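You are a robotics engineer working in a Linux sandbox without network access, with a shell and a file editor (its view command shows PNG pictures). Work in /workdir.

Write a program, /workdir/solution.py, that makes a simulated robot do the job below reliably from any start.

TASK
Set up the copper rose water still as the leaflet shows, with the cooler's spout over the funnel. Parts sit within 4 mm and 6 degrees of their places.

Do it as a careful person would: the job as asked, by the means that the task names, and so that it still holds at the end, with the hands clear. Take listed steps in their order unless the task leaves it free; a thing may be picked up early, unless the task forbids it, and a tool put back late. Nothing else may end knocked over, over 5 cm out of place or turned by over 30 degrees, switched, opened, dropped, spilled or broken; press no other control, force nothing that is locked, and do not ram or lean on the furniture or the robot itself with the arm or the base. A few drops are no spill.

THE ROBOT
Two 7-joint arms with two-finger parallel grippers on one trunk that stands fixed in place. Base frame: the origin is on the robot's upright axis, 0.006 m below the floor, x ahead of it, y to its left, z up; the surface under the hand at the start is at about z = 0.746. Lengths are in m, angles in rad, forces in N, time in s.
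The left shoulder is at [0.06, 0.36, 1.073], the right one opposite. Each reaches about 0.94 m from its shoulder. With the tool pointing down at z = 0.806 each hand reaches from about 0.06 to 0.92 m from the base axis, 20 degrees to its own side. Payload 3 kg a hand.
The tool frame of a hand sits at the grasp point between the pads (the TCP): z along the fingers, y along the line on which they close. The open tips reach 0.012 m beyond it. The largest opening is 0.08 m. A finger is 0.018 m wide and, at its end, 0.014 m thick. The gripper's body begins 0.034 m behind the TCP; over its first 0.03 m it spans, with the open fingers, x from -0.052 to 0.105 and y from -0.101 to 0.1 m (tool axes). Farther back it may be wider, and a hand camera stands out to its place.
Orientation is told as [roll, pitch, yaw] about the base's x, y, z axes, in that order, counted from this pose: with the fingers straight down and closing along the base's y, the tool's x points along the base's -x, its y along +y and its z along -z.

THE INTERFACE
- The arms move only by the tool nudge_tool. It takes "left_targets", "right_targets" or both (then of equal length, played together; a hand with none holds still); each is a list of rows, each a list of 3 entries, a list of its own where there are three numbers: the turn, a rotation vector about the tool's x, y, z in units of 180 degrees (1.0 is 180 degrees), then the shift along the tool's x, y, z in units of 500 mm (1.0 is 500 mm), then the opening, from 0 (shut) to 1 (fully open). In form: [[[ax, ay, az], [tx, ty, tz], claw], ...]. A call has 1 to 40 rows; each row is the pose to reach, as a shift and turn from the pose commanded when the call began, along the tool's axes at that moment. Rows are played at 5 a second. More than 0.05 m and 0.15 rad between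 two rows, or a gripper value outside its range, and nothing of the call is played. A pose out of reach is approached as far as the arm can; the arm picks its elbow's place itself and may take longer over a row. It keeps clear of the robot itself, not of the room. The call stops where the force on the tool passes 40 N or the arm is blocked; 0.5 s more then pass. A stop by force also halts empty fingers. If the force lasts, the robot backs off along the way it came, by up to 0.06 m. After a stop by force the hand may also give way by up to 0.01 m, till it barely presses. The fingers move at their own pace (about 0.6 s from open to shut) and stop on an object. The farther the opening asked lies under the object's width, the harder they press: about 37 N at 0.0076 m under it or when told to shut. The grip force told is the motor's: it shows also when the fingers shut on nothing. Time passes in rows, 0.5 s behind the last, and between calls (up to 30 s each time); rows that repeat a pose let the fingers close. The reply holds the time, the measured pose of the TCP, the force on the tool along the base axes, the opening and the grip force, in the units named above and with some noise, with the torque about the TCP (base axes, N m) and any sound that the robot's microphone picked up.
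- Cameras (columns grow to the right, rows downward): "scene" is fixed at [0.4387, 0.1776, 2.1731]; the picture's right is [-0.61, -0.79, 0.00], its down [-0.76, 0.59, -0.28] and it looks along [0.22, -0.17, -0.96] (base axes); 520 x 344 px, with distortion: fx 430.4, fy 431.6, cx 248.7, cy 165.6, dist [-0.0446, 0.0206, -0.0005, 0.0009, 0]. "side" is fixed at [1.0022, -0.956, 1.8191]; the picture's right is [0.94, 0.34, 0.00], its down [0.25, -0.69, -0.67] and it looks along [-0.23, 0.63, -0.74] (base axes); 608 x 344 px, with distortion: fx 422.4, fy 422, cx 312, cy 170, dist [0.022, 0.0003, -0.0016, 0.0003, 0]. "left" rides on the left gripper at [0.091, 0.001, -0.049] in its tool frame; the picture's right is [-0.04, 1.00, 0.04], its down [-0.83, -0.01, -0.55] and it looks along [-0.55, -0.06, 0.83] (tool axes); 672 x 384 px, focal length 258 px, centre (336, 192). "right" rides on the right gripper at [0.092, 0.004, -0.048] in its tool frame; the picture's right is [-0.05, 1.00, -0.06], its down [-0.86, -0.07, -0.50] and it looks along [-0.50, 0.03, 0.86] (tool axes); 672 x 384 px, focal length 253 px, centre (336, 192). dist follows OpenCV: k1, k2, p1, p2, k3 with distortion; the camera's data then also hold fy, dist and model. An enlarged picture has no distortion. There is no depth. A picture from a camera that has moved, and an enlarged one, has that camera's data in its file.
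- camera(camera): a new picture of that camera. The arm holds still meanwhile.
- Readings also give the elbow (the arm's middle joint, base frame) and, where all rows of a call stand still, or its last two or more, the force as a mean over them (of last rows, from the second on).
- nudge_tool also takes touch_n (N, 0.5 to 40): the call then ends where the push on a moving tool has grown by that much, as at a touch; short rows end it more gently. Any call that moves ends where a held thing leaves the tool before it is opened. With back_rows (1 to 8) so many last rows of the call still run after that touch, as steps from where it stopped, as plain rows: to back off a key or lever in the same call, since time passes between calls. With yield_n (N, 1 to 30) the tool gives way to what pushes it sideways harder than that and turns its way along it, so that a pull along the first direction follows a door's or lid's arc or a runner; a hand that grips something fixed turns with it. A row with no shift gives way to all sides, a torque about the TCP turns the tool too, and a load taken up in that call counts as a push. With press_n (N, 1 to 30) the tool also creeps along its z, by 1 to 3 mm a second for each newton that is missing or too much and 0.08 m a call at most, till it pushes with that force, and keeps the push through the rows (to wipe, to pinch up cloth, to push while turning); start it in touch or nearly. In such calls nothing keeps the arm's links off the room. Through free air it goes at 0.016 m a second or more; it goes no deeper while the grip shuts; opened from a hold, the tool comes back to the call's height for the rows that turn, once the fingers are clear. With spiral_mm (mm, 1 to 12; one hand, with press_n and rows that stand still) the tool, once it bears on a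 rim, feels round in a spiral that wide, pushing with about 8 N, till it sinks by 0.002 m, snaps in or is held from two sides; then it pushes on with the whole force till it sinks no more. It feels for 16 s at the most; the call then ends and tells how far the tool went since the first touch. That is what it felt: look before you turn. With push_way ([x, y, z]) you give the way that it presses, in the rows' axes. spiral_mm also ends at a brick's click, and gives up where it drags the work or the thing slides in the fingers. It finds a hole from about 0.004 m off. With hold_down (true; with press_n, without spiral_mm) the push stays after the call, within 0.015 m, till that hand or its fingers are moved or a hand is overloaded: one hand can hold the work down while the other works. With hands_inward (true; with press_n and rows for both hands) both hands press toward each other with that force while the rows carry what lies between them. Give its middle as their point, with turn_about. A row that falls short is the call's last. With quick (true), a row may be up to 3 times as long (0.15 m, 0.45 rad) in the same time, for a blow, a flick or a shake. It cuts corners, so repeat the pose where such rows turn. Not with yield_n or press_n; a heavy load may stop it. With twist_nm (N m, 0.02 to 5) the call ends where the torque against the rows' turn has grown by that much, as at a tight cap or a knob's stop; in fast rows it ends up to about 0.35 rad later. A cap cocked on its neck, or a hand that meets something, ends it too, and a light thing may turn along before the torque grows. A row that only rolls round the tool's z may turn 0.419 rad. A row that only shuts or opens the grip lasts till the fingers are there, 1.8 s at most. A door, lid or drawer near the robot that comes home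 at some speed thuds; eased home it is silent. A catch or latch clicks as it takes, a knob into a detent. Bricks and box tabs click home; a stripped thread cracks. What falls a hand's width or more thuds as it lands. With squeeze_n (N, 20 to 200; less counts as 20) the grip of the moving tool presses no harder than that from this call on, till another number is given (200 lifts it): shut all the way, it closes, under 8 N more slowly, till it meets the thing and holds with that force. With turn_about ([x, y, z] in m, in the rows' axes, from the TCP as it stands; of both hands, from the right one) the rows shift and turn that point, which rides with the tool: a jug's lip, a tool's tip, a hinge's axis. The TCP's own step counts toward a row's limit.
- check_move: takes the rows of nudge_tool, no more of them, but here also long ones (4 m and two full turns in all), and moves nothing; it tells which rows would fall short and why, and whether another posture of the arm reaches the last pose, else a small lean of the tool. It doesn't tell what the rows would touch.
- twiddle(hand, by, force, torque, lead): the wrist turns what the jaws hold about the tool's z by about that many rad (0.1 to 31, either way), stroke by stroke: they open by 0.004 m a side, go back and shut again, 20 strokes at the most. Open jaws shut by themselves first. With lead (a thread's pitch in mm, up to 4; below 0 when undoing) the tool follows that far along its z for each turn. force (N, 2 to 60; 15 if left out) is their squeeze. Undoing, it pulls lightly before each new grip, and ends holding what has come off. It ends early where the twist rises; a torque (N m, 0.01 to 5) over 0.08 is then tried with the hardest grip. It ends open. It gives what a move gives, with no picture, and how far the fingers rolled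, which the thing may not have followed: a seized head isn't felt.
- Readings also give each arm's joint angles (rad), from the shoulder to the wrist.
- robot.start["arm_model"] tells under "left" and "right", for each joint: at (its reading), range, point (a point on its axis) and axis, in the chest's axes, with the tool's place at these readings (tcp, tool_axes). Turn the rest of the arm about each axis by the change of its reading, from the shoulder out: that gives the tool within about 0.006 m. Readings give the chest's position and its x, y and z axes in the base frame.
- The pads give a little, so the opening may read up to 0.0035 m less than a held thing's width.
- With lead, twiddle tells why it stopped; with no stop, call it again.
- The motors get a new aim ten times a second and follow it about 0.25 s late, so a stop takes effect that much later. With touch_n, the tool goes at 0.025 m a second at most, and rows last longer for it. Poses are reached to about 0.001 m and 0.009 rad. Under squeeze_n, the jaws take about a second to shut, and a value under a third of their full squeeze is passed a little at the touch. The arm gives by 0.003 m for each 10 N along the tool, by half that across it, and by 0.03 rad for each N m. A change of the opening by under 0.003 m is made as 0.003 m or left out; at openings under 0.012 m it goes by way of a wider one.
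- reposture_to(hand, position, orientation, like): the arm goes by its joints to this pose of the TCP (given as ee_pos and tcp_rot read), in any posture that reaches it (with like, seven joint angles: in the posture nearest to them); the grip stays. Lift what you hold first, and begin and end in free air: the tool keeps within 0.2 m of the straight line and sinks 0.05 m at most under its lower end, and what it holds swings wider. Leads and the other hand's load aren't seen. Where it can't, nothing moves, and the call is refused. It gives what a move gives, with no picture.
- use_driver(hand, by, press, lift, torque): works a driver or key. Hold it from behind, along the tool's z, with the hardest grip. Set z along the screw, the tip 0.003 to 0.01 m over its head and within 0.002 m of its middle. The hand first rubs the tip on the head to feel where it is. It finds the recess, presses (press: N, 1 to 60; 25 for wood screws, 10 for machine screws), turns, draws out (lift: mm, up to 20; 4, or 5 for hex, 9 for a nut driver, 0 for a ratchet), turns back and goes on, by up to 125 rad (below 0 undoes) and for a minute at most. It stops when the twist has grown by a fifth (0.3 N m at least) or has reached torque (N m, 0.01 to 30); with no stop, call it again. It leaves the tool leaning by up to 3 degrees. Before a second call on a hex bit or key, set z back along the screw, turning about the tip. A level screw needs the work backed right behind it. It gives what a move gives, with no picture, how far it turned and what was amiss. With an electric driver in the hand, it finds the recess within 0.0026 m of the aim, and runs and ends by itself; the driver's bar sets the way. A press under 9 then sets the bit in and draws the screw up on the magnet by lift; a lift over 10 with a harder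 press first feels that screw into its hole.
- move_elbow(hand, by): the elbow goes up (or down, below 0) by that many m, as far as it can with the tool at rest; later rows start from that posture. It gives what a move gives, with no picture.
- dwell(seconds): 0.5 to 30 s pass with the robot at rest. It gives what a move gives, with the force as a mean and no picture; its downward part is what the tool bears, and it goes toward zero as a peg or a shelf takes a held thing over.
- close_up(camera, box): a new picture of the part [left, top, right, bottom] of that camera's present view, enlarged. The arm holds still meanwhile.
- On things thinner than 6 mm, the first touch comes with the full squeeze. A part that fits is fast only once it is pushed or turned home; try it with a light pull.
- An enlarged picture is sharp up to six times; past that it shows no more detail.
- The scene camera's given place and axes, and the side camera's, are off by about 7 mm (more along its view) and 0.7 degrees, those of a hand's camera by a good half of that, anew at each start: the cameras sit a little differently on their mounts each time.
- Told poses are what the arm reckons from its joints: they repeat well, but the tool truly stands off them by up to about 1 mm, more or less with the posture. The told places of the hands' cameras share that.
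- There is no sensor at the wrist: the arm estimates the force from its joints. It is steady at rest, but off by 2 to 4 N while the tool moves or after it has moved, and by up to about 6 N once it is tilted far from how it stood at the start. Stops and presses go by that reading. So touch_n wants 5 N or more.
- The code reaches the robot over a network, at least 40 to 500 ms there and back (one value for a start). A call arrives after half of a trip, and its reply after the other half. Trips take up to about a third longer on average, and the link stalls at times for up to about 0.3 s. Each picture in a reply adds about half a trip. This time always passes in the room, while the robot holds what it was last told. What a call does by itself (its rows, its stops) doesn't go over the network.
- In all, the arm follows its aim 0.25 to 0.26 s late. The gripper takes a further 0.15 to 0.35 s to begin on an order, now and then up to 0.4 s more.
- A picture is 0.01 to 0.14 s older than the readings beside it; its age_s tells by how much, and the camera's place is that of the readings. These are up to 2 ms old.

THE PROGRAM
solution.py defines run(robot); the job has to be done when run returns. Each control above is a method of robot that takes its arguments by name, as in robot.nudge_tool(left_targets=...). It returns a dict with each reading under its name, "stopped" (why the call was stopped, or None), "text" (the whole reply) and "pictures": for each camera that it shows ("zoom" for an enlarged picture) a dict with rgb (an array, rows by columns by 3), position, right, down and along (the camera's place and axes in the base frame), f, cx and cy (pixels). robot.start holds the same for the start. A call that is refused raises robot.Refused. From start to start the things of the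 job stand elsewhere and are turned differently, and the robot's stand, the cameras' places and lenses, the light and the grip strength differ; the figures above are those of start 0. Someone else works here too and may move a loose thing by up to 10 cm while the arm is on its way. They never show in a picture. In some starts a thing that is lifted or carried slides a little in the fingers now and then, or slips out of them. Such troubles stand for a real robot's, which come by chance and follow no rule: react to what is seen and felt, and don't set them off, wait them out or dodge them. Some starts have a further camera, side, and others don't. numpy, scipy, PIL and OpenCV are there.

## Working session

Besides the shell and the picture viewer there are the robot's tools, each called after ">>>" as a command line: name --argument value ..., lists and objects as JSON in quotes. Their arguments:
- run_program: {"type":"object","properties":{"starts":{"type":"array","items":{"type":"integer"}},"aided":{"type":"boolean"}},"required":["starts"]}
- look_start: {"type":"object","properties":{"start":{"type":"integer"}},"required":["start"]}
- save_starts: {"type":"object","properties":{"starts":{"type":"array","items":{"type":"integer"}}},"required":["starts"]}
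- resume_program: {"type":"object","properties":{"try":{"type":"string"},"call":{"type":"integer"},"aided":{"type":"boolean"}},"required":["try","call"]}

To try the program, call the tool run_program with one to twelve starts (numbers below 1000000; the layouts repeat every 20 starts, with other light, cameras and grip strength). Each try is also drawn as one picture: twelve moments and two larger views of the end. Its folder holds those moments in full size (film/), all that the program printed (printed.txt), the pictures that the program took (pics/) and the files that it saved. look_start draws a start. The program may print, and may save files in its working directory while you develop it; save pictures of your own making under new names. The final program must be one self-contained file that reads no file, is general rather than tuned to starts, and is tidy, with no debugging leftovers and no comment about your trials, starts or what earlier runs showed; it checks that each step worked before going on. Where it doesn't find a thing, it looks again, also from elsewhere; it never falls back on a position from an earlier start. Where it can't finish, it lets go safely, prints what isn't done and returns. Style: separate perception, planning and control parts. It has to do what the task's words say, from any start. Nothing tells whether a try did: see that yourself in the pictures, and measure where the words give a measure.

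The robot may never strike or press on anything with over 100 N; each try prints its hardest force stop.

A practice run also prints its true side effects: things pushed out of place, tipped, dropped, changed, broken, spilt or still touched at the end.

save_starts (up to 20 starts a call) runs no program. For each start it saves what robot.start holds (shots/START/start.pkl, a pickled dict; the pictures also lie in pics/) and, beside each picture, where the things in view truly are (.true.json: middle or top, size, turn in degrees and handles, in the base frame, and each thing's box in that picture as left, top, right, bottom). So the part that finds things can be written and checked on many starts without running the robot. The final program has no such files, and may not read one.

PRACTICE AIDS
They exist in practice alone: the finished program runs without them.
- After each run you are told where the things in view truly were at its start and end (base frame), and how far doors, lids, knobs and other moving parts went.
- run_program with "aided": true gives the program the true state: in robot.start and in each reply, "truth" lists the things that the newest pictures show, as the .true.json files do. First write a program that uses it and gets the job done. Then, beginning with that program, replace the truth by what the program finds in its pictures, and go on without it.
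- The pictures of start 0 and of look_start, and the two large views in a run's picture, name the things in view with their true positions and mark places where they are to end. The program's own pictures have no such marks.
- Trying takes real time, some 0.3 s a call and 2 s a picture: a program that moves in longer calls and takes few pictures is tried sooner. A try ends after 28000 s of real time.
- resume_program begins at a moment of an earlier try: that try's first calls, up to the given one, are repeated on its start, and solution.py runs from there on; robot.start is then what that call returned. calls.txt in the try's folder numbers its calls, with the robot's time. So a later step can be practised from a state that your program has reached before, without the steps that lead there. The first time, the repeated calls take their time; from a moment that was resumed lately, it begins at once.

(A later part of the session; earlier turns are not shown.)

```bash
cd /workdir && cat src/00_head.py src/10_solids.py src/20_kit.py
```

```text
"""Builds the copper rose water still from its loose parts, in the leaflet's order.

The file has four parts: models of the things, perception, planning and control.
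Lengths are in metres, except in the tables of dimensions, which are in millimetres.
A pose is a 4 x 4 matrix in the robot's base frame.
"""
import itertools
from dataclasses import dataclass, field, replace
from functools import cached_property

import cv2
import numpy as np
from scipy import ndimage
from scipy.spatial.transform import Rotation

MM = 0.001
DEG = np.pi / 180
UP = np.array([0.0, 0.0, 1.0])


class Setback(Exception):
    """Something is not as the plan took it to be."""


def frame(origin=(0, 0, 0), yaw=0.0):
    """The upright pose at origin, turned by yaw."""
    pose = np.eye(4)
    pose[:2, :2] = [[np.cos(yaw), -np.sin(yaw)], [np.sin(yaw), np.cos(yaw)]]
    pose[:3, 3] = origin
    return pose


def displaced(pose, shift, turn=None):
    """The pose shifted, and turned about its own origin, along the base axes."""
    pose = pose.copy()
    pose[:3, 3] += shift
    if turn is not None:
        pose[:3, :3] = Rotation.from_rotvec(turn).as_matrix() @ pose[:3, :3]
    return pose


def inverse(pose):
    return np.linalg.inv(pose)


def carry(pose, points):
    """Points given in a pose's frame, in the base frame."""
    return np.asarray(points) @ pose[:3, :3].T + pose[:3, 3]


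def norm(vectors):
    return np.linalg.norm(vectors, axis=-1)


def unit(vectors):
    return vectors / (norm(vectors)[..., None] + 1e-12)


def wrap(angle, period=2 * np.pi):
    return (angle + period / 2) % period - period / 2


def yaw_of(pose):
    return np.arctan2(pose[1, 0], pose[0, 0])


def tilt_of(pose):
    return np.arccos(np.clip(pose[2, 2], -1, 1))


def grid(*axes):
    """All combinations of the axes' values, one a row."""
    return np.stack(np.meshgrid(*axes, indexing="ij"), -1).reshape(-1, len(axes))


def ramp(value, zero, one):
    return np.clip((value - zero) / (one - zero), 0, 1)


def spread_over(reach, step):
    """Level shifts on a square grid round zero."""
    steps = np.arange(-round(reach / step), round(reach / step) + 1) * step
    return grid(steps, steps, [0.0])


def difference(pose, other):
    """The distance and the angle between two poses."""
    change = inverse(pose) @ other
    return norm(change[:3, 3]), Rotation.from_matrix(change[:3, :3]).magnitude()
# ======================================================================================
# Models: solids
# ======================================================================================
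# Each solid tells the edges that it shows to an eye (points, directions, and whether
# an edge is an outline rather than a crease) and how far points lie outside it.


def line_edge(start, end, step, outline):
    count = max(1, int(norm(end - start) / step + 0.37))
    share = (np.arange(count)[:, None] + 0.5) / count
    return (start + share * (end - start), np.tile(unit(end - start), (count, 1)),
            np.full(count, outline))


def circle_edge(centre, radius, step):
    count = max(10, int(2 * np.pi * radius / step))
    angle = (np.arange(count) + 0.5) * 2 * np.pi / count
    outward = np.stack([np.cos(angle), np.sin(angle), np.zeros(count)], 1)
    return centre + radius * outward, np.cross(UP, outward), outward


def joined(edges):
    return tuple(np.concatenate(column) for column in zip(*edges))


class Lathe:
    """A turned solid, given by its closed (radius, height) section, anticlockwise."""

    def __init__(self, section, at=(0, 0)):
        self.section = np.array(section, float) * MM
        self.at = np.array([*at, 0.0]) * MM
        radius = self.section[:, 0].max()
        self.low = self.at + [-radius, -radius, self.section[:, 1].min()]
        self.high = self.at + [radius, radius, self.section[:, 1].max()]

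    def edges(self, eye, step):
        sides = unit(np.roll(self.section, -1, 0) - self.section)
        toward = eye - self.at
        bearing, away = np.arctan2(toward[1], toward[0]), norm(toward[:2]) + 1e-9
        found = []
        for i, (radius, height) in enumerate(self.section):
            if radius == 0:
                continue
            points, along, outward = circle_edge(self.at + height * UP, radius, step)
            front = [np.sum((eye - points) * (dz * outward - dr * UP), 1) > 0
                     for dr, dz in (sides[i - 1], sides[i])]
            outline = front[0] != front[1]
            keep = outline | (front[0] & (sides[i - 1] @ sides[i] < 0.74))
            found.append((points[keep], along[keep], outline[keep]))
            dr, dz = sides[i]
            graze = (radius + dr / dz * (toward[2] - height)) / away if abs(dz) > 0.05 else 1
            if abs(graze) < 1:
                ends = self.section[[i, (i + 1) % len(sides)]]
                for angle in bearing + np.arccos(graze) * np.array([-1, 1]):
                    line = self.at + ends @ [[np.cos(angle), np.sin(angle), 0], UP]
                    found.append(line_edge(*line, step, True))
        return joined(found)

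    @cached_property
    def _distance_table(self):
        cell, rim = 0.2 * MM, 15
        corners = (self.section - [0, self.low[2]]) / cell + [0, rim]
        solid = np.zeros(corners.max(0).astype(int)[::-1] + rim, np.uint8)
        cv2.fillPoly(solid, [np.round(corners).astype(np.int32)], 1)
        table = ndimage.distance_transform_edt(1 - solid) - ndimage.distance_transform_edt(solid)
        return (table + solid) * cell, cell, rim

    def distance(self, points):
        table, cell, rim = self._distance_table
        column = np.hypot(points[..., 0] - self.at[0], points[..., 1] - self.at[1]) / cell
        row = (points[..., 2] - self.low[2]) / cell + rim
        i, j = np.clip(row, 0, table.shape[0] - 1), np.minimum(column, table.shape[1] - 1)
        near = table[(i + 0.5).astype(int), (j + 0.5).astype(int)]
        return np.copysign(np.hypot(near, np.hypot(row - i, column - j) * cell), near)


class Block:
    """A block with round holes (x, y, radius) in its top."""

    def __init__(self, low, high, holes=()):
        self.low, self.high = np.array(low, float) * MM, np.array(high, float) * MM
        self.holes = np.array(holes, float) * MM

    def edges(self, eye, step):
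        bounds = np.array([self.low, self.high])
        front = np.array([eye < self.low, eye > self.high])
        found = []
        for axis, i, j in itertools.product(range(3), (0, 1), (0, 1)):
            u, v = (axis + 1) % 3, (axis + 2) % 3
            if front[i, u] or front[j, v]:
                line = bounds.copy()
                line[:, u], line[:, v] = bounds[i, u], bounds[j, v]
                found.append(line_edge(*line, step, front[i, u] != front[j, v]))
        for x, y, radius in self.holes:
            points, along, _ = circle_edge(np.array([x, y, self.high[2]]), radius, step)
            found.append((points, along, np.ones(len(points), bool)))
        return joined(found)

    def distance(self, points):
        beyond = np.maximum(self.low - points, points - self.high)
        return norm(np.maximum(beyond, 0)) + np.minimum(beyond.max(-1), 0)


class Tube:
    """A round tube along a path of (x, z) points."""

    def __init__(self, path, radius):
        self.path = np.insert(np.array(path, float), 1, 0, axis=1) * MM
        self.radius = radius * MM
        self.low = self.path.min(0) - self.radius * (1 - UP)
        self.high = self.path.max(0) + self.radius

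    def edges(self, eye, step):
        found = []
        for start, end in zip(self.path, self.path[1:]):
            aside = self.radius * unit(np.cross(end - start, eye - start))
            found += [line_edge(start + s, end + s, step, True) for s in (aside, -aside)]
        return joined(found)

    def distance(self, points):
        gaps = []
        for start, run in zip(self.path, np.diff(self.path, axis=0)):
            share = np.clip((points - start) @ run / (run @ run), 0, 1)
            gaps.append(norm(points - start - share[..., None] * run))
        return np.min(gaps, 0) - self.radius


class Shape:
    """Solids that belong together. The origin is on the upright axis, at the foot.

    The shape looks alike when turned by its period; a round one has none.
    """

    def __init__(self, *solids, colour="warm", period=0):
        self.solids, self.colour, self.period = solids, colour, period * DEG
        self.low = np.min([solid.low for solid in solids], 0)
        self.high = np.max([solid.high for solid in solids], 0)

    def edges(self, eye, step):
        return joined(solid.edges(eye, step) for solid in self.solids)

    def hides(self, points, eye):
        """Which of the points the shape hides from the eye."""
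        hidden = np.zeros(len(points), bool)
        ray = unit(eye - points) + 1e-12
        for solid in self.solids:
            cuts = np.array([(solid.low - points) / ray, (solid.high - points) / ray])
            enter, leave = np.maximum(cuts.min(0).max(1), 0), cuts.max(0).min(1)
            test = np.flatnonzero((leave > enter + 0.3 * MM) & ~hidden)
            depth = enter[test, None] + (leave - enter)[test, None] * np.linspace(0, 1, 48) ** 1.4
            walk = points[test, None] + depth[..., None] * ray[test, None]
            hidden[test] = (solid.distance(walk) < -0.3 * MM).any(1)
        return hidden

    def distance(self, points):
        return np.min([solid.distance(points) for solid in self.solids], 0)

    @cached_property
    def filling(self):
        """Points in the shape, ordered so that any first few are spread all over it."""
        points = grid(*(np.linspace(a + MM, b - MM, min(int((b - a) / (1.8 * MM)), 61))
                        for a, b in zip(self.low, self.high)))
        points = points[self.distance(points) <= 0]
        chosen, gaps = [], np.full(len(points), np.inf)
        for _ in range(120):
            chosen.append(points[gaps.argmax()])
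            gaps = np.minimum(gaps, norm(points - chosen[-1]))
        return np.array(chosen)


@dataclass(frozen=True, eq=False)
class Body:
    """A shape at a pose and a scale."""
    shape: Shape
    pose: np.ndarray
    scale: float = 1.0

    def at(self, pose):
        return replace(self, pose=pose)

    def outer(self, points):
        return carry(self.pose, np.asarray(points) * self.scale)

    def inner(self, points):
        return (points - self.pose[:3, 3]) @ self.pose[:3, :3] / self.scale

    def distance(self, points):
        return self.shape.distance(self.inner(points)) * self.scale

    @property
    def origin(self):
        return self.pose[:3, 3]

    @property
    def corners(self):
        return self.outer(grid(*zip(self.shape.low, self.shape.high)))

    @property
    def middle(self):
        return self.outer((self.shape.low + self.shape.high) / 2)

    def visible_edges(self, eye, step, others=()):
        """The edges that an eye sees past the other bodies, in the shape's frame."""
        edges = self.shape.edges(self.inner(eye), step)
        for body in (self, *others):
            hidden = body.shape.hides(body.inner(self.outer(edges[0])), body.inner(eye))
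            edges = tuple(column[~hidden] for column in edges)
        return edges
# ======================================================================================
# Models: the kit. All of it shares one scale, which is measured on the board.
# ======================================================================================

LEG_PLACES = [(52 * np.cos(a * DEG), 52 * np.sin(a * DEG)) for a in (90, 210, 330)]
PILLAR_X, PHIAL_X, SOCKET_X = 125, 188, 43.6

BOARD = Shape(
    Block((-75, -70, -22), (220, 70, 0), [(*p, 6) for p in LEG_PLACES] + [(PILLAR_X, 0, 10.1)]),
    Lathe([(24.8, 0), (28.7, 0), (28.7, 7), (26.2, 7), (24.8, 5.6)]),
    Lathe([(17.8, 0), (21.7, 0), (21.7, 7), (19.2, 7), (17.8, 5.6)], (PHIAL_X, 0)), period=360)
BURNER = Shape(Lathe([(0, 0), (22, 0), (24, 2), (24, 20), (20, 24), (8, 24), (8, 32), (7, 33),
                      (3, 33), (3, 39.5), (0, 39.5)]), colour="brass")
LEG = Shape(Lathe([(0, 0), (4.7, 0), (5.9, 1.2), (5.9, 82), (4, 82), (4, 90), (2, 94), (0, 94)]),
            colour="dark")
RING = Shape(Lathe([(35.7, 0), (45.5, 0), (45.5, 9.6), (36.8, 9.6), (35.7, 8.5)]),
             *(Lathe([(4.7, 0), (10, 0), (10, 9.6), (5.9, 9.6), (4.7, 8.4)], place)
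               for place in LEG_PLACES), colour="dark", period=120)
BOILER = Shape(Lathe([(0, 0), (31, 0), (35, 4), (35, 12), (42, 12), (44.7, 17.3), (44.7, 40),
                      (29.2, 59), (29.2, 71.8), (27, 71.8), (25.5, 70.3), (25.5, 59), (40, 40),
                      (40, 14), (31, 14), (31, 4), (0, 4)]))
PLATE = Shape(Lathe([(0, 0), (21.8, 0), (23.8, 2), (23.8, 10), (2.9, 10), (2.9, 56), (6.4, 56),
                     (6.4, 70), (4.4, 72), (0, 72)]), colour="brass")
COLUMN = Shape(Lathe([(19.6, 0), (23.3, 0), (24.8, 1.5), (24.8, 12), (29.3, 12), (29.3, 62),
                      (26.6, 62), (25.3, 60.7), (25.3, 21.2), (19.6, 21.2)]))
PETALS = Shape(Lathe([(0, 0), (22.2, 0), (24.2, 2), (24.2, 25), (22.7, 25), (22.7, 21.4),
                      (3, 21.4), (3, 38), (6.5, 38), (6.5, 52), (4.5, 54), (0, 54)]), colour="red")
DOME = Shape(Lathe([(20.7, 0), (23.3, 0), (24.8, 1.5), (24.8, 12), (28.8, 12), (32.4, 25),
                    (30.2, 31.7), (10, 50), (10, 64), (7.4, 64), (5.4, 62), (5.4, 50), (0, 50),
                    (0, 42), (20.7, 31)]))
PILLAR = Shape(Lathe([(0, 0), (8, 0), (10, 2), (10, 16), (19.9, 16), (19.9, 111), (18.9, 112),
                      (5, 112), (5, 120.5), (3.5, 122), (0, 122)]))
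PHIAL = Shape(Lathe([(0, 0), (14.8, 0), (16.8, 2), (16.8, 43), (10, 52.5), (10, 62), (6.1, 62),
                     (6.1, 42), (0, 42)]), colour="blue")
FUNNEL = Shape(Lathe([(0, 0), (3.5, 0), (5, 1.5), (5, 13), (9, 13), (9, 16), (18.8, 28),
                      (18.8, 36), (15.7, 36), (5.4, 17), (0, 17)]), colour="other")
COOLER = Shape(Lathe([(0, 0), (29.7, 0), (30.7, 1), (30.7, 75), (28, 75), (26.7, 73.7), (26.7, 14),
                      (0, 14)]),
               Tube([(29, 20.5), (59.5, 17.1), (62.6, 13.6), (62.6, 5)], 2.9), period=360)
COIL = Shape(Lathe([(0, 0), (24.2, 0), (25.4, 3), (25.4, 47), (22.8, 49.1), (20.2, 47), (20.2, 2),
                    (7, 2), (7, 71), (10, 71), (10, 85), (7.4, 85), (5.4, 83), (5.4, 71), (0, 71)]))
THERMOMETER = Shape(Lathe([(0, 0), (1.4, 0), (2.4, 1), (2.4, 19), (13.8, 19), (14.7, 19.9),
                           (14.7, 29.2), (13.8, 30.1), (0, 30.1)]), colour="other")
PIPE = Shape(Lathe([(0, 73), (6.9, 73), (6.9, 99), (4.4, 99), (2.9, 97.5), (2.9, 80), (0, 80)],
                   (SOCKET_X, 0)),
             Tube([(0, 41), (0, 74.5), (3.5, 80.5), (10.8, 82.6), (117.3, 48.7), (123.1, 42.8),
                   (PILLAR_X, 37), (PILLAR_X, 1)], 4.7), period=360)

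LEG_RACK = Shape(Block((-65, -25, 0), (65, 25, 25)), period=180)
SMALL_PARTS_RACK = Shape(Block((-100, -30, 0), (100, 30, 23.5)), period=180)
PIPE_RACK = Shape(Block((-22.5, -30, -4), (147.5, 30, 14)), Block((-17, -17, 14), (17, 17, 54)))
RACKED_PIPE = Shape(*PIPE.solids, *PIPE_RACK.solids, period=360)
LEAFLET = Shape(Block((4, -193, -4), (288, 193, 0)), Block((12, -186, -1), (93, 186, 0)),
                Block((173, -186, -1), (254, 186, 0)))
LEAFLET_LEAN = 61 * DEG
TABLE = Shape(Block((0, -600, -30), (700, 600, 0)))
WALLS = Shape(Block((-130, 670, 0), (800, 900, 1000)), Block((700, -900, 0), (900, 900, 1000)))


@dataclass(frozen=True)
class Joint:
    """A point of a part that belongs on a point of its host."""
    host: str
    on_host: tuple
    on_part: tuple = (0, 0, 0)


def all_round(x=0):
    return tuple((x, 0, yaw) for yaw in range(0, 360, 10))


def round_ring(radius, angles, yaws):
    return tuple((radius * np.cos(angle * DEG), radius * np.sin(angle * DEG), angle + yaw)
                 for angle in angles for yaw in yaws)


@dataclass(frozen=True)
class Hold:
    """A way to grip a part, with the jaws closing level."""
    width: float
    lowest: float                # how far down the part the fingertips may come
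    places: tuple = all_round()  # x and y on the part, and the tool's yaw in degrees
    play: float = 10             # by how much the jaws part from it to let go
    from_inside: bool = False
    cost: float = 0


@dataclass(frozen=True)
class Step:
    """A part and how it is put in place."""
    name: str
    shape: Shape
    joints: list
    depth: float              # how far it goes into or over its hosts
    holds: list
    standing_cost: float = 3  # how unwelcome it is to stand it on the table for a new grip
    fall: float = 0           # how far over its seat it is let go, where the fingers can't follow


LEGS = ("first leg", "second leg", "third leg")
STEPS = (
    Step("burner", BURNER, [Joint("board", (0, 0, 0))], 7, [Hold(48, 8.5), Hold(16, 25, cost=2)]),
    *(Step(name, LEG, [Joint("board", (*place, -18))], 18, [Hold(11.8, 62)], standing_cost=9)
      for name, place in zip(LEGS, LEG_PLACES)),
    Step("ring", RING, [Joint(name, (0, 0, 82), (*place, 0)) for name, place in zip(LEGS, LEG_PLACES)],
         12, [Hold(71.4, 2, from_inside=True),
              Hold(9.8, 2, round_ring(40.6, range(0, 360, 15), (-90, 90)), cost=1.5),
              Hold(20, 2, round_ring(56, (90, 210, 330), (-10, 0, 10, 170, 180, 190)), cost=3)]),
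    Step("boiler", BOILER, [Joint("ring", (0, 0, -2.4))], 12, [Hold(58.4, 60)]),
    Step("sieve plate", PLATE, [Joint("boiler", (0, 0, 4))], 68, [Hold(12.8, 61, play=4)], fall=5),
    Step("column", COLUMN, [Joint("boiler", (0, 0, 59.8))], 12, [Hold(58.6, 44)]),
    Step("petal sieve", PETALS, [Joint("column", (0, 0, 21.2))], 41, [Hold(13, 42.5, play=5)]),
    Step("dome", DOME, [Joint("column", (0, 0, 50))], 12, [Hold(20, 51)]),
    Step("phial", PHIAL, [Joint("board", (PHIAL_X, 0, 0))], 7, [Hold(33.6, 29), Hold(20, 53, cost=2)]),
    Step("pillar", PILLAR, [Joint("board", (PILLAR_X, 0, -16))], 16, [Hold(39.8, 92)],
         standing_cost=9),
    Step("funnel", FUNNEL, [Joint("phial", (0, 0, 49))], 13, [Hold(37.6, 23)], standing_cost=12),
    Step("cooler", COOLER, [Joint("pillar", (0, 0, 112))], 10, [Hold(61.4, 55)]),
    Step("coil", COIL, [Joint("cooler", (0, 0, 14))], 61, [Hold(20, 69)]),
    Step("pipe", PIPE, [Joint("dome", (0, 0, 50), (0, 0, 41)),
                        Joint("coil", (0, 0, 73), (PILLAR_X, 0, 1))],
         14, [Hold(13.8, 86, all_round(SOCKET_X)), Hold(9.4, 48, ((85, 0, 0), (85, 0, 180)), cost=3)],
         standing_cost=np.inf),
    Step("thermometer", THERMOMETER, [Joint("pipe", (SOCKET_X, 0, 80))], 19, [Hold(29.4, 21)],
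         standing_cost=np.inf),
)
BOARD_STEP = Step("board", BOARD, [], 0, [Hold(57.4, 1.5), Hold(43.4, 1.5, all_round(PHIAL_X))])
RACK_SLOTS = {"pillar": (-65, 0, 7), "funnel": (5, 0, 11), "thermometer": (70, 0, 5)}
LEG_SLOTS = ((-45, 0, 4), (0, 0, 4), (45, 0, 4))
RACKED = (*LEGS, *RACK_SLOTS, "pipe")
```

```bash
cd /workdir && cat src/25_robot.py src/30_fit.py src/40_search.py
```

```text
# ======================================================================================
# Models: the robot
# ======================================================================================

SIDES = {"left": 1, "right": -1}
FULL_OPENING = 0.08
FINGERTIP_THICKNESS = 0.014
POINTING_DOWN = np.diag([-1.0, 1.0, -1.0])
FINGER = Shape(Block((-9.3, 0, -5), (9.3, 14, 11)), Block((-10, 5, -22), (10, 21, -5)),
               Block((-10.5, 10, -38), (10.5, 27, -22)))
OPEN_FINGERTIPS = Shape(*(Block((-9.3, min(ys), -4.7), (9.3, max(ys), 9.7))
                          for ys in ((40.4, 49), (49, 54), (-40.4, -49), (-49, -54))))
PARKED_ARM = Shape(Block((-350, -110, -20), (70, 110, 400)))


def tool_poses(values):
    """Tool poses from rows of x, y, z, roll, pitch and yaw."""
    values = np.atleast_2d(values)
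    poses = np.tile(np.eye(4), (len(values), 1, 1))
    poses[:, :3, :3] = Rotation.from_euler("xyz", values[:, 3:]).as_matrix() @ POINTING_DOWN
    poses[:, :3, 3] = values[:, :3]
    return poses


def parking(side):
    """Where a hand waits, out of the other one's way."""
    return np.array([0.42, 0.33 * SIDES[side], 1.08])


def fingers(tool, width):
    return [Body(FINGER, tool @ frame(yaw=yaw) @ frame((0, width / 2, 0))) for yaw in (0, np.pi)]


def hand_balls(width):
    """Balls (x, y, z, radius) that cover the hand; all but the fingertips have a margin."""
    finger = np.vstack([grid([-7.3, 0, 7.3], [2, 12], [10, -2], [2]),
                        [[0, 7, 4, 7], [0, 13, -15, 11], [0, 18, -29, 13]]])
    finger[:, 1] += width / 2 / MM
    body = [grid([-11, 11], np.linspace(-92, 92, 11), [-48], [15]),
            grid([0], np.linspace(-72, 72, 5), [-82], [38]), grid([-41], [-8, 8], [-62, -80], [17]),
            [[91, 0, -49, 25], [70, 0, -65, 12], [50, 0, -75, 12]],
            grid([0], [0], [-130, -170, -210, -250], [56])]
    return np.vstack([finger, finger * [1, -1, 1, 1], *body]) * MM


class Linkage:
    """Where an arm's links stand for given tool poses, with the elbow kept up."""
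    UPPER_ARM, FOREARM, WRIST_OFFSET, HAND = 0.3266, 0.3928, 0.088, 0.207
    LONGEST = 0.714
    ROLL_MIDDLE, ROLL_RANGE = -0.785, 2.65

    def __init__(self, side, start):
        self.sign = SIDES[side]
        self.shoulder = np.add(start["chest position"], start["arm_model"][side]["point"][0])

    def joints(self, poses):
        """The elbow, the wrist, and the direction from the wrist to the tool's axis."""
        axis = poses[:, :3, 2]
        flange, elbow = poses[:, :3, 3] - self.HAND * axis, self.shoulder
        for _ in range(3):
            offset = unit(np.cross(np.cross(axis, flange - elbow), axis))
            wrist = flange - self.WRIST_OFFSET * offset
            span, way = norm(wrist - self.shoulder)[:, None], unit(wrist - self.shoulder)
            out = np.minimum((span ** 2 + self.UPPER_ARM ** 2 - self.FOREARM ** 2) / (2 * span),
                             self.UPPER_ARM)
            rise = np.sqrt(self.UPPER_ARM ** 2 - out ** 2)
            elbow = self.shoulder + out * way + rise * unit(UP - way * way[:, 2:])
        return elbow, wrist, offset

    def spare_reach(self, poses):
        return self.LONGEST - norm(self.joints(poses)[1] - self.shoulder)

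    def spare_turn(self, poses):
        """How far the wrist's joints are from their stops and from lining up."""
        elbow, wrist, offset = self.joints(poses)
        along_x, along_y, _ = np.einsum("ni,nij->jn", offset, poses[:, :3, :3])
        roll = self.sign * np.arctan2(-along_y, -along_x)
        bend = np.arccos(np.sum(unit(wrist - elbow) * poses[:, :3, 2], 1))
        return np.minimum(self.ROLL_RANGE - abs(wrap(roll - self.ROLL_MIDDLE)), bend - 0.5)

    def within_reach(self, poses):
        """The poses, drawn in toward the shoulder as far as need be."""
        poses = poses.copy()
        for _ in range(4):
            inward = unit((self.shoulder - poses[:, :3, 3]) * (1 - UP))
            poses[:, :3, 3] += inward * np.maximum(-self.spare_reach(poses), 0)[:, None]
        return poses

    def forearm_balls(self, poses):
        elbow, wrist, _ = self.joints(poses)
        shares = np.linspace(0, 0.75, 6)[:, None]
        return wrist[:, None] + shares * (elbow - wrist)[:, None], np.full(6, 0.085)

    def values(self, pose):
        """A pose as x, y, z, roll, pitch and the yaw that lies within the wrist's range."""
        angles = Rotation.from_matrix(pose[:3, :3] @ POINTING_DOWN).as_euler("xyz")
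        way = pose[:3, 3] - self.shoulder
        middle = np.arctan2(way[1], way[0]) + self.sign * self.ROLL_MIDDLE
        return np.array([*pose[:3, 3], *angles[:2], middle + wrap(angles[2] - middle)])

    def line(self, *poses, step):
        """Tool poses in short steps from the first pose through the others."""
        corners = [self.values(pose) for pose in poses]
        values = []
        for start, end in zip(corners, corners[1:]):
            count = int(max(norm((end - start)[:3]) / step, norm((end - start)[3:]) / 0.12)) + 1
            values.extend(np.linspace(start, end, count + 1)[1:])
        return tool_poses(values)
# ======================================================================================
# Perception: pictures, and fitting models to their edges
# ======================================================================================


class View:
    """A picture with its camera's pose (x right, y down, z ahead)."""
    DIRECTIONS = 12
    BLACK = 40
    TONES = np.array([[1 / 3, 1.5, 0.5], [1 / 3, -1.5, 0.5], [1 / 3, 0, -1]], np.float32)

    def __init__(self, picture, mount=np.eye(4), screens=()):
        axes = np.stack([picture["right"], picture["down"], picture["along"]], 1)
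        self.told = frame(picture["position"])
        self.told[:3, :3] = Rotation.from_matrix(axes).as_matrix()
        self.pose = self.told @ mount
        self.rgb = np.ascontiguousarray(picture["rgb"], np.uint8)
        self.size = np.array(self.rgb.shape[1::-1])
        self.focal = picture["f"]
        self.centre = np.array([picture["cx"], picture["cy"]]) - 0.5
        self.screens = tuple(screens)
        self._responses = {}

    @property
    def eye(self):
        return self.pose[:3, 3]

    def project(self, points, pose=None):
        pose = self.pose if pose is None else pose
        local = (points - pose[:3, 3]) @ pose[:3, :3]
        return self.centre + self.focal * local[..., :2] / np.maximum(local[..., 2:], 1e-3)

    def shows(self, pixels, margin=2):
        return np.all((pixels >= margin) & (pixels <= self.size - 1 - margin), -1)

    def pixel_size(self, point):
        """How long a pixel is at the point's depth."""
        return max((point - self.eye) @ self.pose[:3, 2], 0.03) / self.focal

    @cached_property
    def smooth(self):
        return cv2.GaussianBlur(self.rgb.astype(np.float32), (0, 0), 0.7) + self.BLACK

    @cached_property
    def unscreened(self):
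        """1 where the picture shows the room, 0 where the hand or its load may hide it."""
        mask = np.zeros(self.rgb.shape[:2], np.uint8)
        for body in self.screens:
            for solid in body.shape.solids:
                corners = self.project(body.outer(grid(*zip(solid.low, solid.high))))
                cv2.fillConvexPoly(mask, cv2.convexHull(corners.astype(np.int32)), 1)
        return np.pad(1 - cv2.dilate(mask, np.ones((21, 21)))[1:-1, 1:-1], 1)

    def lookup(self, points):
        """The row and column at which each point shows, held within the picture."""
        pixels = np.clip(self.project(points) + 0.5, 0, self.size - 1).astype(int)
        return pixels[..., 1], pixels[..., 0]

    def response(self, slack):
        """For each direction, how clearly an edge passes within slack pixels (0 to 1)."""
        if slack not in self._responses:
            tones = cv2.GaussianBlur(np.log(self.smooth) @ self.TONES, (0, 0), 0.3 + 0.3 * slack)
            dx, dy = (cv2.Sobel(tones, -1, *order, scale=1 / 8) for order in ((1, 0), (0, 1)))
            cos, sin = (dx * dx - dy * dy).sum(2), (2 * dx * dy).sum(2)
            power = np.hypot(cos, sin) + 1e-12
            clarity = power / (power + (0.04 / (1 + 0.25 * slack)) ** 2)
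            spread = cv2.getStructuringElement(cv2.MORPH_ELLIPSE, (2 * slack + 1,) * 2)
            maps = []
            for angle in np.arange(self.DIRECTIONS, dtype=np.float32) * 2 * np.pi / self.DIRECTIONS:
                agree = np.maximum(cos * np.cos(angle) + sin * np.sin(angle), 0) / power
                maps.append(cv2.GaussianBlur(cv2.dilate(clarity * agree ** 4, spread),
                                             (0, 0), 0.3 + 0.5 * slack))
            self._responses[slack] = np.array(maps, np.float16)
        return self._responses[slack]

    def trace(self, body, step, others=()):
        """A body's visible edges: points of its shape, pixels, normals and outline flags."""
        points, along, outline = body.visible_edges(self.eye, step, (*self.screens, *others))
        pixels = self.project(body.outer(points))
        run = self.project(body.outer(points + 0.1 * MM * along)) - pixels
        return points, pixels, unit(run[:, ::-1] * [1, -1]), outline


class EdgeMatch:
    """A body's edge points in one view, each with the picture's edges that pass near it."""

    def __init__(self, view, body, reach, others=()):
        self.view, self.pixel = view, view.pixel_size(body.middle)
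        span = int(reach / self.pixel) + 4
        traced = view.trace(body, np.clip(5 * self.pixel, MM, 4 * MM), others)
        keep = view.shows(traced[1], 4)
        self.points, self.pixels, self.normals, self.outline = (c[keep] for c in traced)
        self.offsets = self.strengths = np.zeros((0, 1))
        if keep.any():
            self._find_edges(span)

    def _find_edges(self, span):
        steps = np.arange(-span - 2, span + 3)
        across = self.pixels[:, None] + steps[:, None] * self.normals[:, None]
        beside = self.normals[:, None, ::-1] * [1, -1]
        profile = np.mean([cv2.remap(self.view.smooth, (across + k * beside).astype(np.float32),
                                     None, cv2.INTER_LINEAR, borderMode=cv2.BORDER_REPLICATE)
                           for k in (-2, -1, 0, 1, 2)], 0)
        rise, level = (profile[:, 2:] - profile[:, :-2]) / 2, profile[:, 2:-2]
        before, here, after = (norm(slope / level @ View.TONES)
                               for slope in (rise[:, :-2], rise[:, 1:-1], rise[:, 2:]))
        peaks = np.where((here > before) & (here >= after) & (here > 0.010), here, 0)
        place = steps[2:-2] + 0.5 * (before - after) / np.minimum(before - 2 * here + after, -1e-9)
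        best = np.argsort(-peaks, 1)[:, :6]
        peaks = np.take_along_axis(peaks, best, 1)
        self.strengths = peaks ** 2 / (peaks ** 2 + 0.022 ** 2)
        self.offsets = np.where(peaks > 0, np.take_along_axis(place, best, 1), 1e3)

    def shift(self, body, camera=None):
        """How far each point has moved along its normal, in pixels."""
        moved = self.view.project(body.outer(self.points), camera) - self.pixels
        return np.sum(moved * self.normals, 1)

    def nearest(self, shift, tolerance):
        """For each point, the way to its likeliest edge in pixels, and the trust in it."""
        gaps = self.offsets - shift[:, None]
        trust = self.strengths * np.exp(-0.5 * (gaps / max(tolerance / self.pixel, 0.9)) ** 2)
        rows, best = np.arange(len(gaps)), trust.argmax(1)
        return gaps[rows, best], trust[rows, best]


def fit_edges(views, model, spread, reach, others=()):
    """Finds the parameters with which a model's edges lie on those of the pictures.

    model(parameters, view) gives a body and the camera's pose; spread tells how far each
    parameter may be from zero. Returns the parameters, their standard errors, and the
    share of the outline that was found.
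    """
    spread = np.asarray(spread, float)
    free = np.diag(spread)[spread > 0]
    values, normal, found = np.zeros(len(free)), np.eye(len(free)), []
    for tolerance in np.geomspace(max(reach / 2, 0.4 * MM), 0.25 * MM, 4):
        matches = [EdgeMatch(view, _as_seen(view, *model(values @ free, view)), 3 * tolerance,
                             others) for view in views]
        for _ in range(6):
            normal, pull, found = np.eye(len(free)), -values, []
            for match in matches:
                shifts = [match.shift(*model((values + nudge) @ free, match.view))
                          for nudge in (0, *0.01 * np.eye(len(free)))]
                slopes = (np.array(shifts[1:]) - shifts[0]) / 0.01
                gaps, trust = match.nearest(shifts[0], tolerance)
                weight = trust * np.where(match.outline, 1, 0.4)
                weight /= max(tolerance / match.pixel, 1.0) ** 2 * 4
                normal += (slopes * weight) @ slopes.T
                pull = pull + slopes @ (weight * gaps)
                found.append(match.nearest(shifts[0], 0.5 * MM)[1][match.outline])
            values = values + np.linalg.solve(normal, pull)
    found = np.concatenate(found)
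    errors = np.sqrt(np.diag(np.linalg.inv(normal))) @ free
    return values @ free, errors, found.sum() / max(len(found), 20)


def _as_seen(view, body, camera):
    """The body that looks in the view as the given one would look from the given camera."""
    return body.at(view.pose @ inverse(camera) @ body.pose)


def fit_body(views, body, shift, turn, reach=2 * MM, others=(), pivot=None):
    """Refines a body's pose; shift and turn tell how far off it may be along a pivot's axes.

    Returns the body and the share of its outline that was found.
    """
    pivot = frame(body.origin) if pivot is None else pivot
    local = inverse(pivot) @ body.pose

    def model(values, view):
        return body.at(pivot @ displaced(np.eye(4), values[:3], values[3:]) @ local), view.pose

    values, _, quality = fit_edges(views, model, [*shift, *turn], reach, others)
    return model(values, views[0])[0], quality
# ======================================================================================
# Perception: searching for things
# ======================================================================================


def edge_scores(views, body, shifts, slack, others=()):
    """For each shift of the body, the share of its edges that the pictures show nearby."""
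    found, total = np.zeros(len(shifts)), np.zeros(len(shifts))
    step = norm(body.shape.high - body.shape.low) / 20
    for view in views:
        pixel = view.pixel_size(body.middle)
        if not view.shows(view.project(body.middle), -10 * step / pixel):
            continue
        points, _, normals, outline = view.trace(body, step, others)
        way = np.round(np.arctan2(normals[:, 1], normals[:, 0]) / np.pi * View.DIRECTIONS)
        rows, columns = view.lookup(shifts[:, None] + body.outer(points))
        response = view.response(int(2 ** np.clip(np.round(np.log2(slack / pixel)), 0, 3)))
        weight = view.unscreened[rows, columns] * np.where(outline, 1, 0.4)
        found += np.sum(weight * response[way.astype(int) % View.DIRECTIONS, rows, columns], 1)
        total += weight.sum(1)
    return found / (total + 10)


def ranked(views, bodies, shifts, slack, others=()):
    """Each body at its best shift, with its score, the best first."""
    results = []
    for body in bodies:
        scores = edge_scores(views, body, shifts, slack, others)
        results.append((body.at(displaced(body.pose, shifts[scores.argmax()])), scores.max()))
    return sorted(results, key=lambda result: -result[1])


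def clarity_of(views, body, others=()):
    """The share of the body's edges that the pictures show just where it is."""
    return edge_scores(views, body, np.zeros((1, 3)), MM, others)[0]


def turned_copies(body, step=10 * DEG):
    """The body in every turn about the upright through its middle that looks different."""
    period = body.shape.period if abs(body.pose[2, 2]) > 0.99 else 2 * np.pi
    return [body.at(frame(body.middle, yaw) @ frame(-body.middle) @ body.pose)
            for yaw in np.arange(0, max(period, step) - 1e-6, step)]


def find_table(views, height):
    guesses = [Body(TABLE, frame((0.52, -0.05, height), yaw * DEG)) for yaw in range(-16, 17, 2)]
    table = ranked(views, guesses, spread_over(0.18, 0.012), 10 * MM)[0][0]
    return fit_body(views, table, (0.01, 0.01, 0.005), (0, 0, 0.03), 20 * MM)


def find_leaflet(views, table):
    lean = displaced(np.eye(4), 0, (0, -LEAFLET_LEAN, 0))
    guesses = [Body(LEAFLET, table.pose @ frame((0.45, 0, 0), yaw * DEG) @ lean, 1.1)
               for yaw in range(-21, 22, 3)]
    places = grid(np.arange(-0.13, 0.13, 0.006), np.arange(-0.3, 0.3, 0.04), [0])
    pose = ranked(views, guesses, places, 5 * MM)[0][0].pose
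    guesses = [Body(LEAFLET, pose, scale) for scale in np.arange(0.95, 1.35, 0.03)]
    places = grid(np.arange(-0.012, 0.013, 0.004), np.arange(-0.08, 0.08, 0.004), [0])
    return ranked(views, guesses, places, 3 * MM)[0][0]


class Survey:
    """What wide views from several sides tell about the things on the table."""
    CELL, LAYER = 4 * MM, 8 * MM
    XS, YS = np.arange(0.38, 1.2, CELL), np.arange(-0.82, 0.76, CELL)
    COLOURS = ("warm", "brass", "blue", "dark", "red", "other")

    def __init__(self, views, table):
        self.views, self.table = views, table
        self.maps = [self._colour_map(view) for view in views]
        self._layers = {}

    def _colour_map(self, view):
        """How well each pixel fits each colour, taking the table's as neutral."""
        tones = np.log(view.smooth - 25) @ View.TONES
        samples = view.lookup(self.table.outer(spread_over(1, 0.02) * [0.2, 0.58, 0] + [0.22, 0, 0]))
        tones -= np.median(tones[samples][view.unscreened[samples] > 0], 0)
        light, vivid = tones[..., 0], np.hypot(tones[..., 1], tones[..., 2])
        hue = np.arctan2(tones[..., 2], tones[..., 1]) / DEG
        warm = ramp(vivid, 0.15, 0.3) * ramp(abs(hue - 55), 55, 40)
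        brass = warm * ramp(hue, 45, 58)
        blue = ramp(vivid, 0.2, 0.4) * ramp(abs(hue + 122), 45, 30)
        dark = ramp(light, -0.3, -0.55) * ramp(vivid, 0.5, 0.35)
        busy = ramp(view.response(4).astype(np.float32).max(0), 0.3, 0.7)
        other = busy * (1 - 0.5 * np.maximum(warm, blue))
        red = cv2.dilate(ramp(vivid, 0.4, 0.7) * ramp(abs(hue), 38, 28), np.ones((9, 9)))
        red = np.maximum(red, 0.7 * other)
        return np.dstack([warm, brass, blue, dark, red, other]).astype(np.float32)

    def layer(self, colour, height):
        """Over the table at one height: the share of the views that see the colour there."""
        level = int(max(height - self.table.origin[2], 0) / self.LAYER)
        if level not in self._layers:
            points = grid(self.XS, self.YS, [self.table.origin[2] + (level + 0.5) * self.LAYER])
            votes, count = 0, 0.3
            for view, colours in zip(self.views, self.maps):
                pixels = view.lookup(points)
                seen = view.unscreened[pixels][:, None]
                votes, count = votes + colours[pixels] * seen, count + seen
            self._layers[level] = np.float16(votes / count).T.reshape(-1, len(self.XS), len(self.YS))
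        return self._layers[level][self.COLOURS.index(colour)].astype(np.float32)

    def _likely_places(self, bodies, others, count):
        """Copies of the bodies where their colour is and the others are not."""
        free = np.zeros((len(self.XS), len(self.YS)), np.uint8)
        for body in (self.table, *others):
            cells = (body.outer(body.shape.filling)[:, 1::-1] - [self.YS[0], self.XS[0]]) / self.CELL
            cv2.fillConvexPoly(free, cv2.convexHull(np.int32(cells + 0.5)), int(body is self.table))
        places = []
        for body in bodies:
            points = body.outer(body.shape.filling[:60]) - body.middle * (1 - UP)
            share = np.mean([np.roll(self.layer(body.shape.colour, point[2]) * free,
                                     -np.round(0.9 * point[:2] / self.CELL).astype(int), (0, 1))
                             for point in points], 0)
            for i, j in np.argwhere((share == cv2.dilate(share, np.ones((9, 9)))) & (share > 0.3)):
                places.append((share[i, j], body, [self.XS[i], self.YS[j], 0]))
        chosen = []
        for share, body, place in sorted(places, key=lambda place: -place[0])[:10 * count]:
            body = body.at(displaced(body.pose, place - body.middle * (1 - UP)))
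            if sum(norm(other.middle - body.middle) < 0.03 for other, _ in chosen) < count // 3:
                chosen.append((body, share))
        return chosen[:count]

    def find(self, body, others=(), slack=3 * MM):
        """The body at the place and turn on the table that fit it best, and its score."""
        copies = turned_copies(body)
        results = []
        for guess, share in self._likely_places(copies, others, 12 + len(copies)):
            (guess, score), = ranked(self.views, [guess], spread_over(15 * MM, slack), slack)
            results.append((guess, score * share, share))
        results.sort(key=lambda result: -result[1])
        fits = []
        for guess, _, share in results[:3]:
            turn = (0, 0, 0.1 * (len(copies) > 1))
            guess, _ = fit_body(self.views, guess, (0.005, 0.005, 0), turn, 2 * slack, others,
                                frame(guess.middle))
            fits.append((guess, share * clarity_of(self.views, guess, others)))
        return max(fits, key=lambda fit: fit[1], default=(body, 0.0))
```

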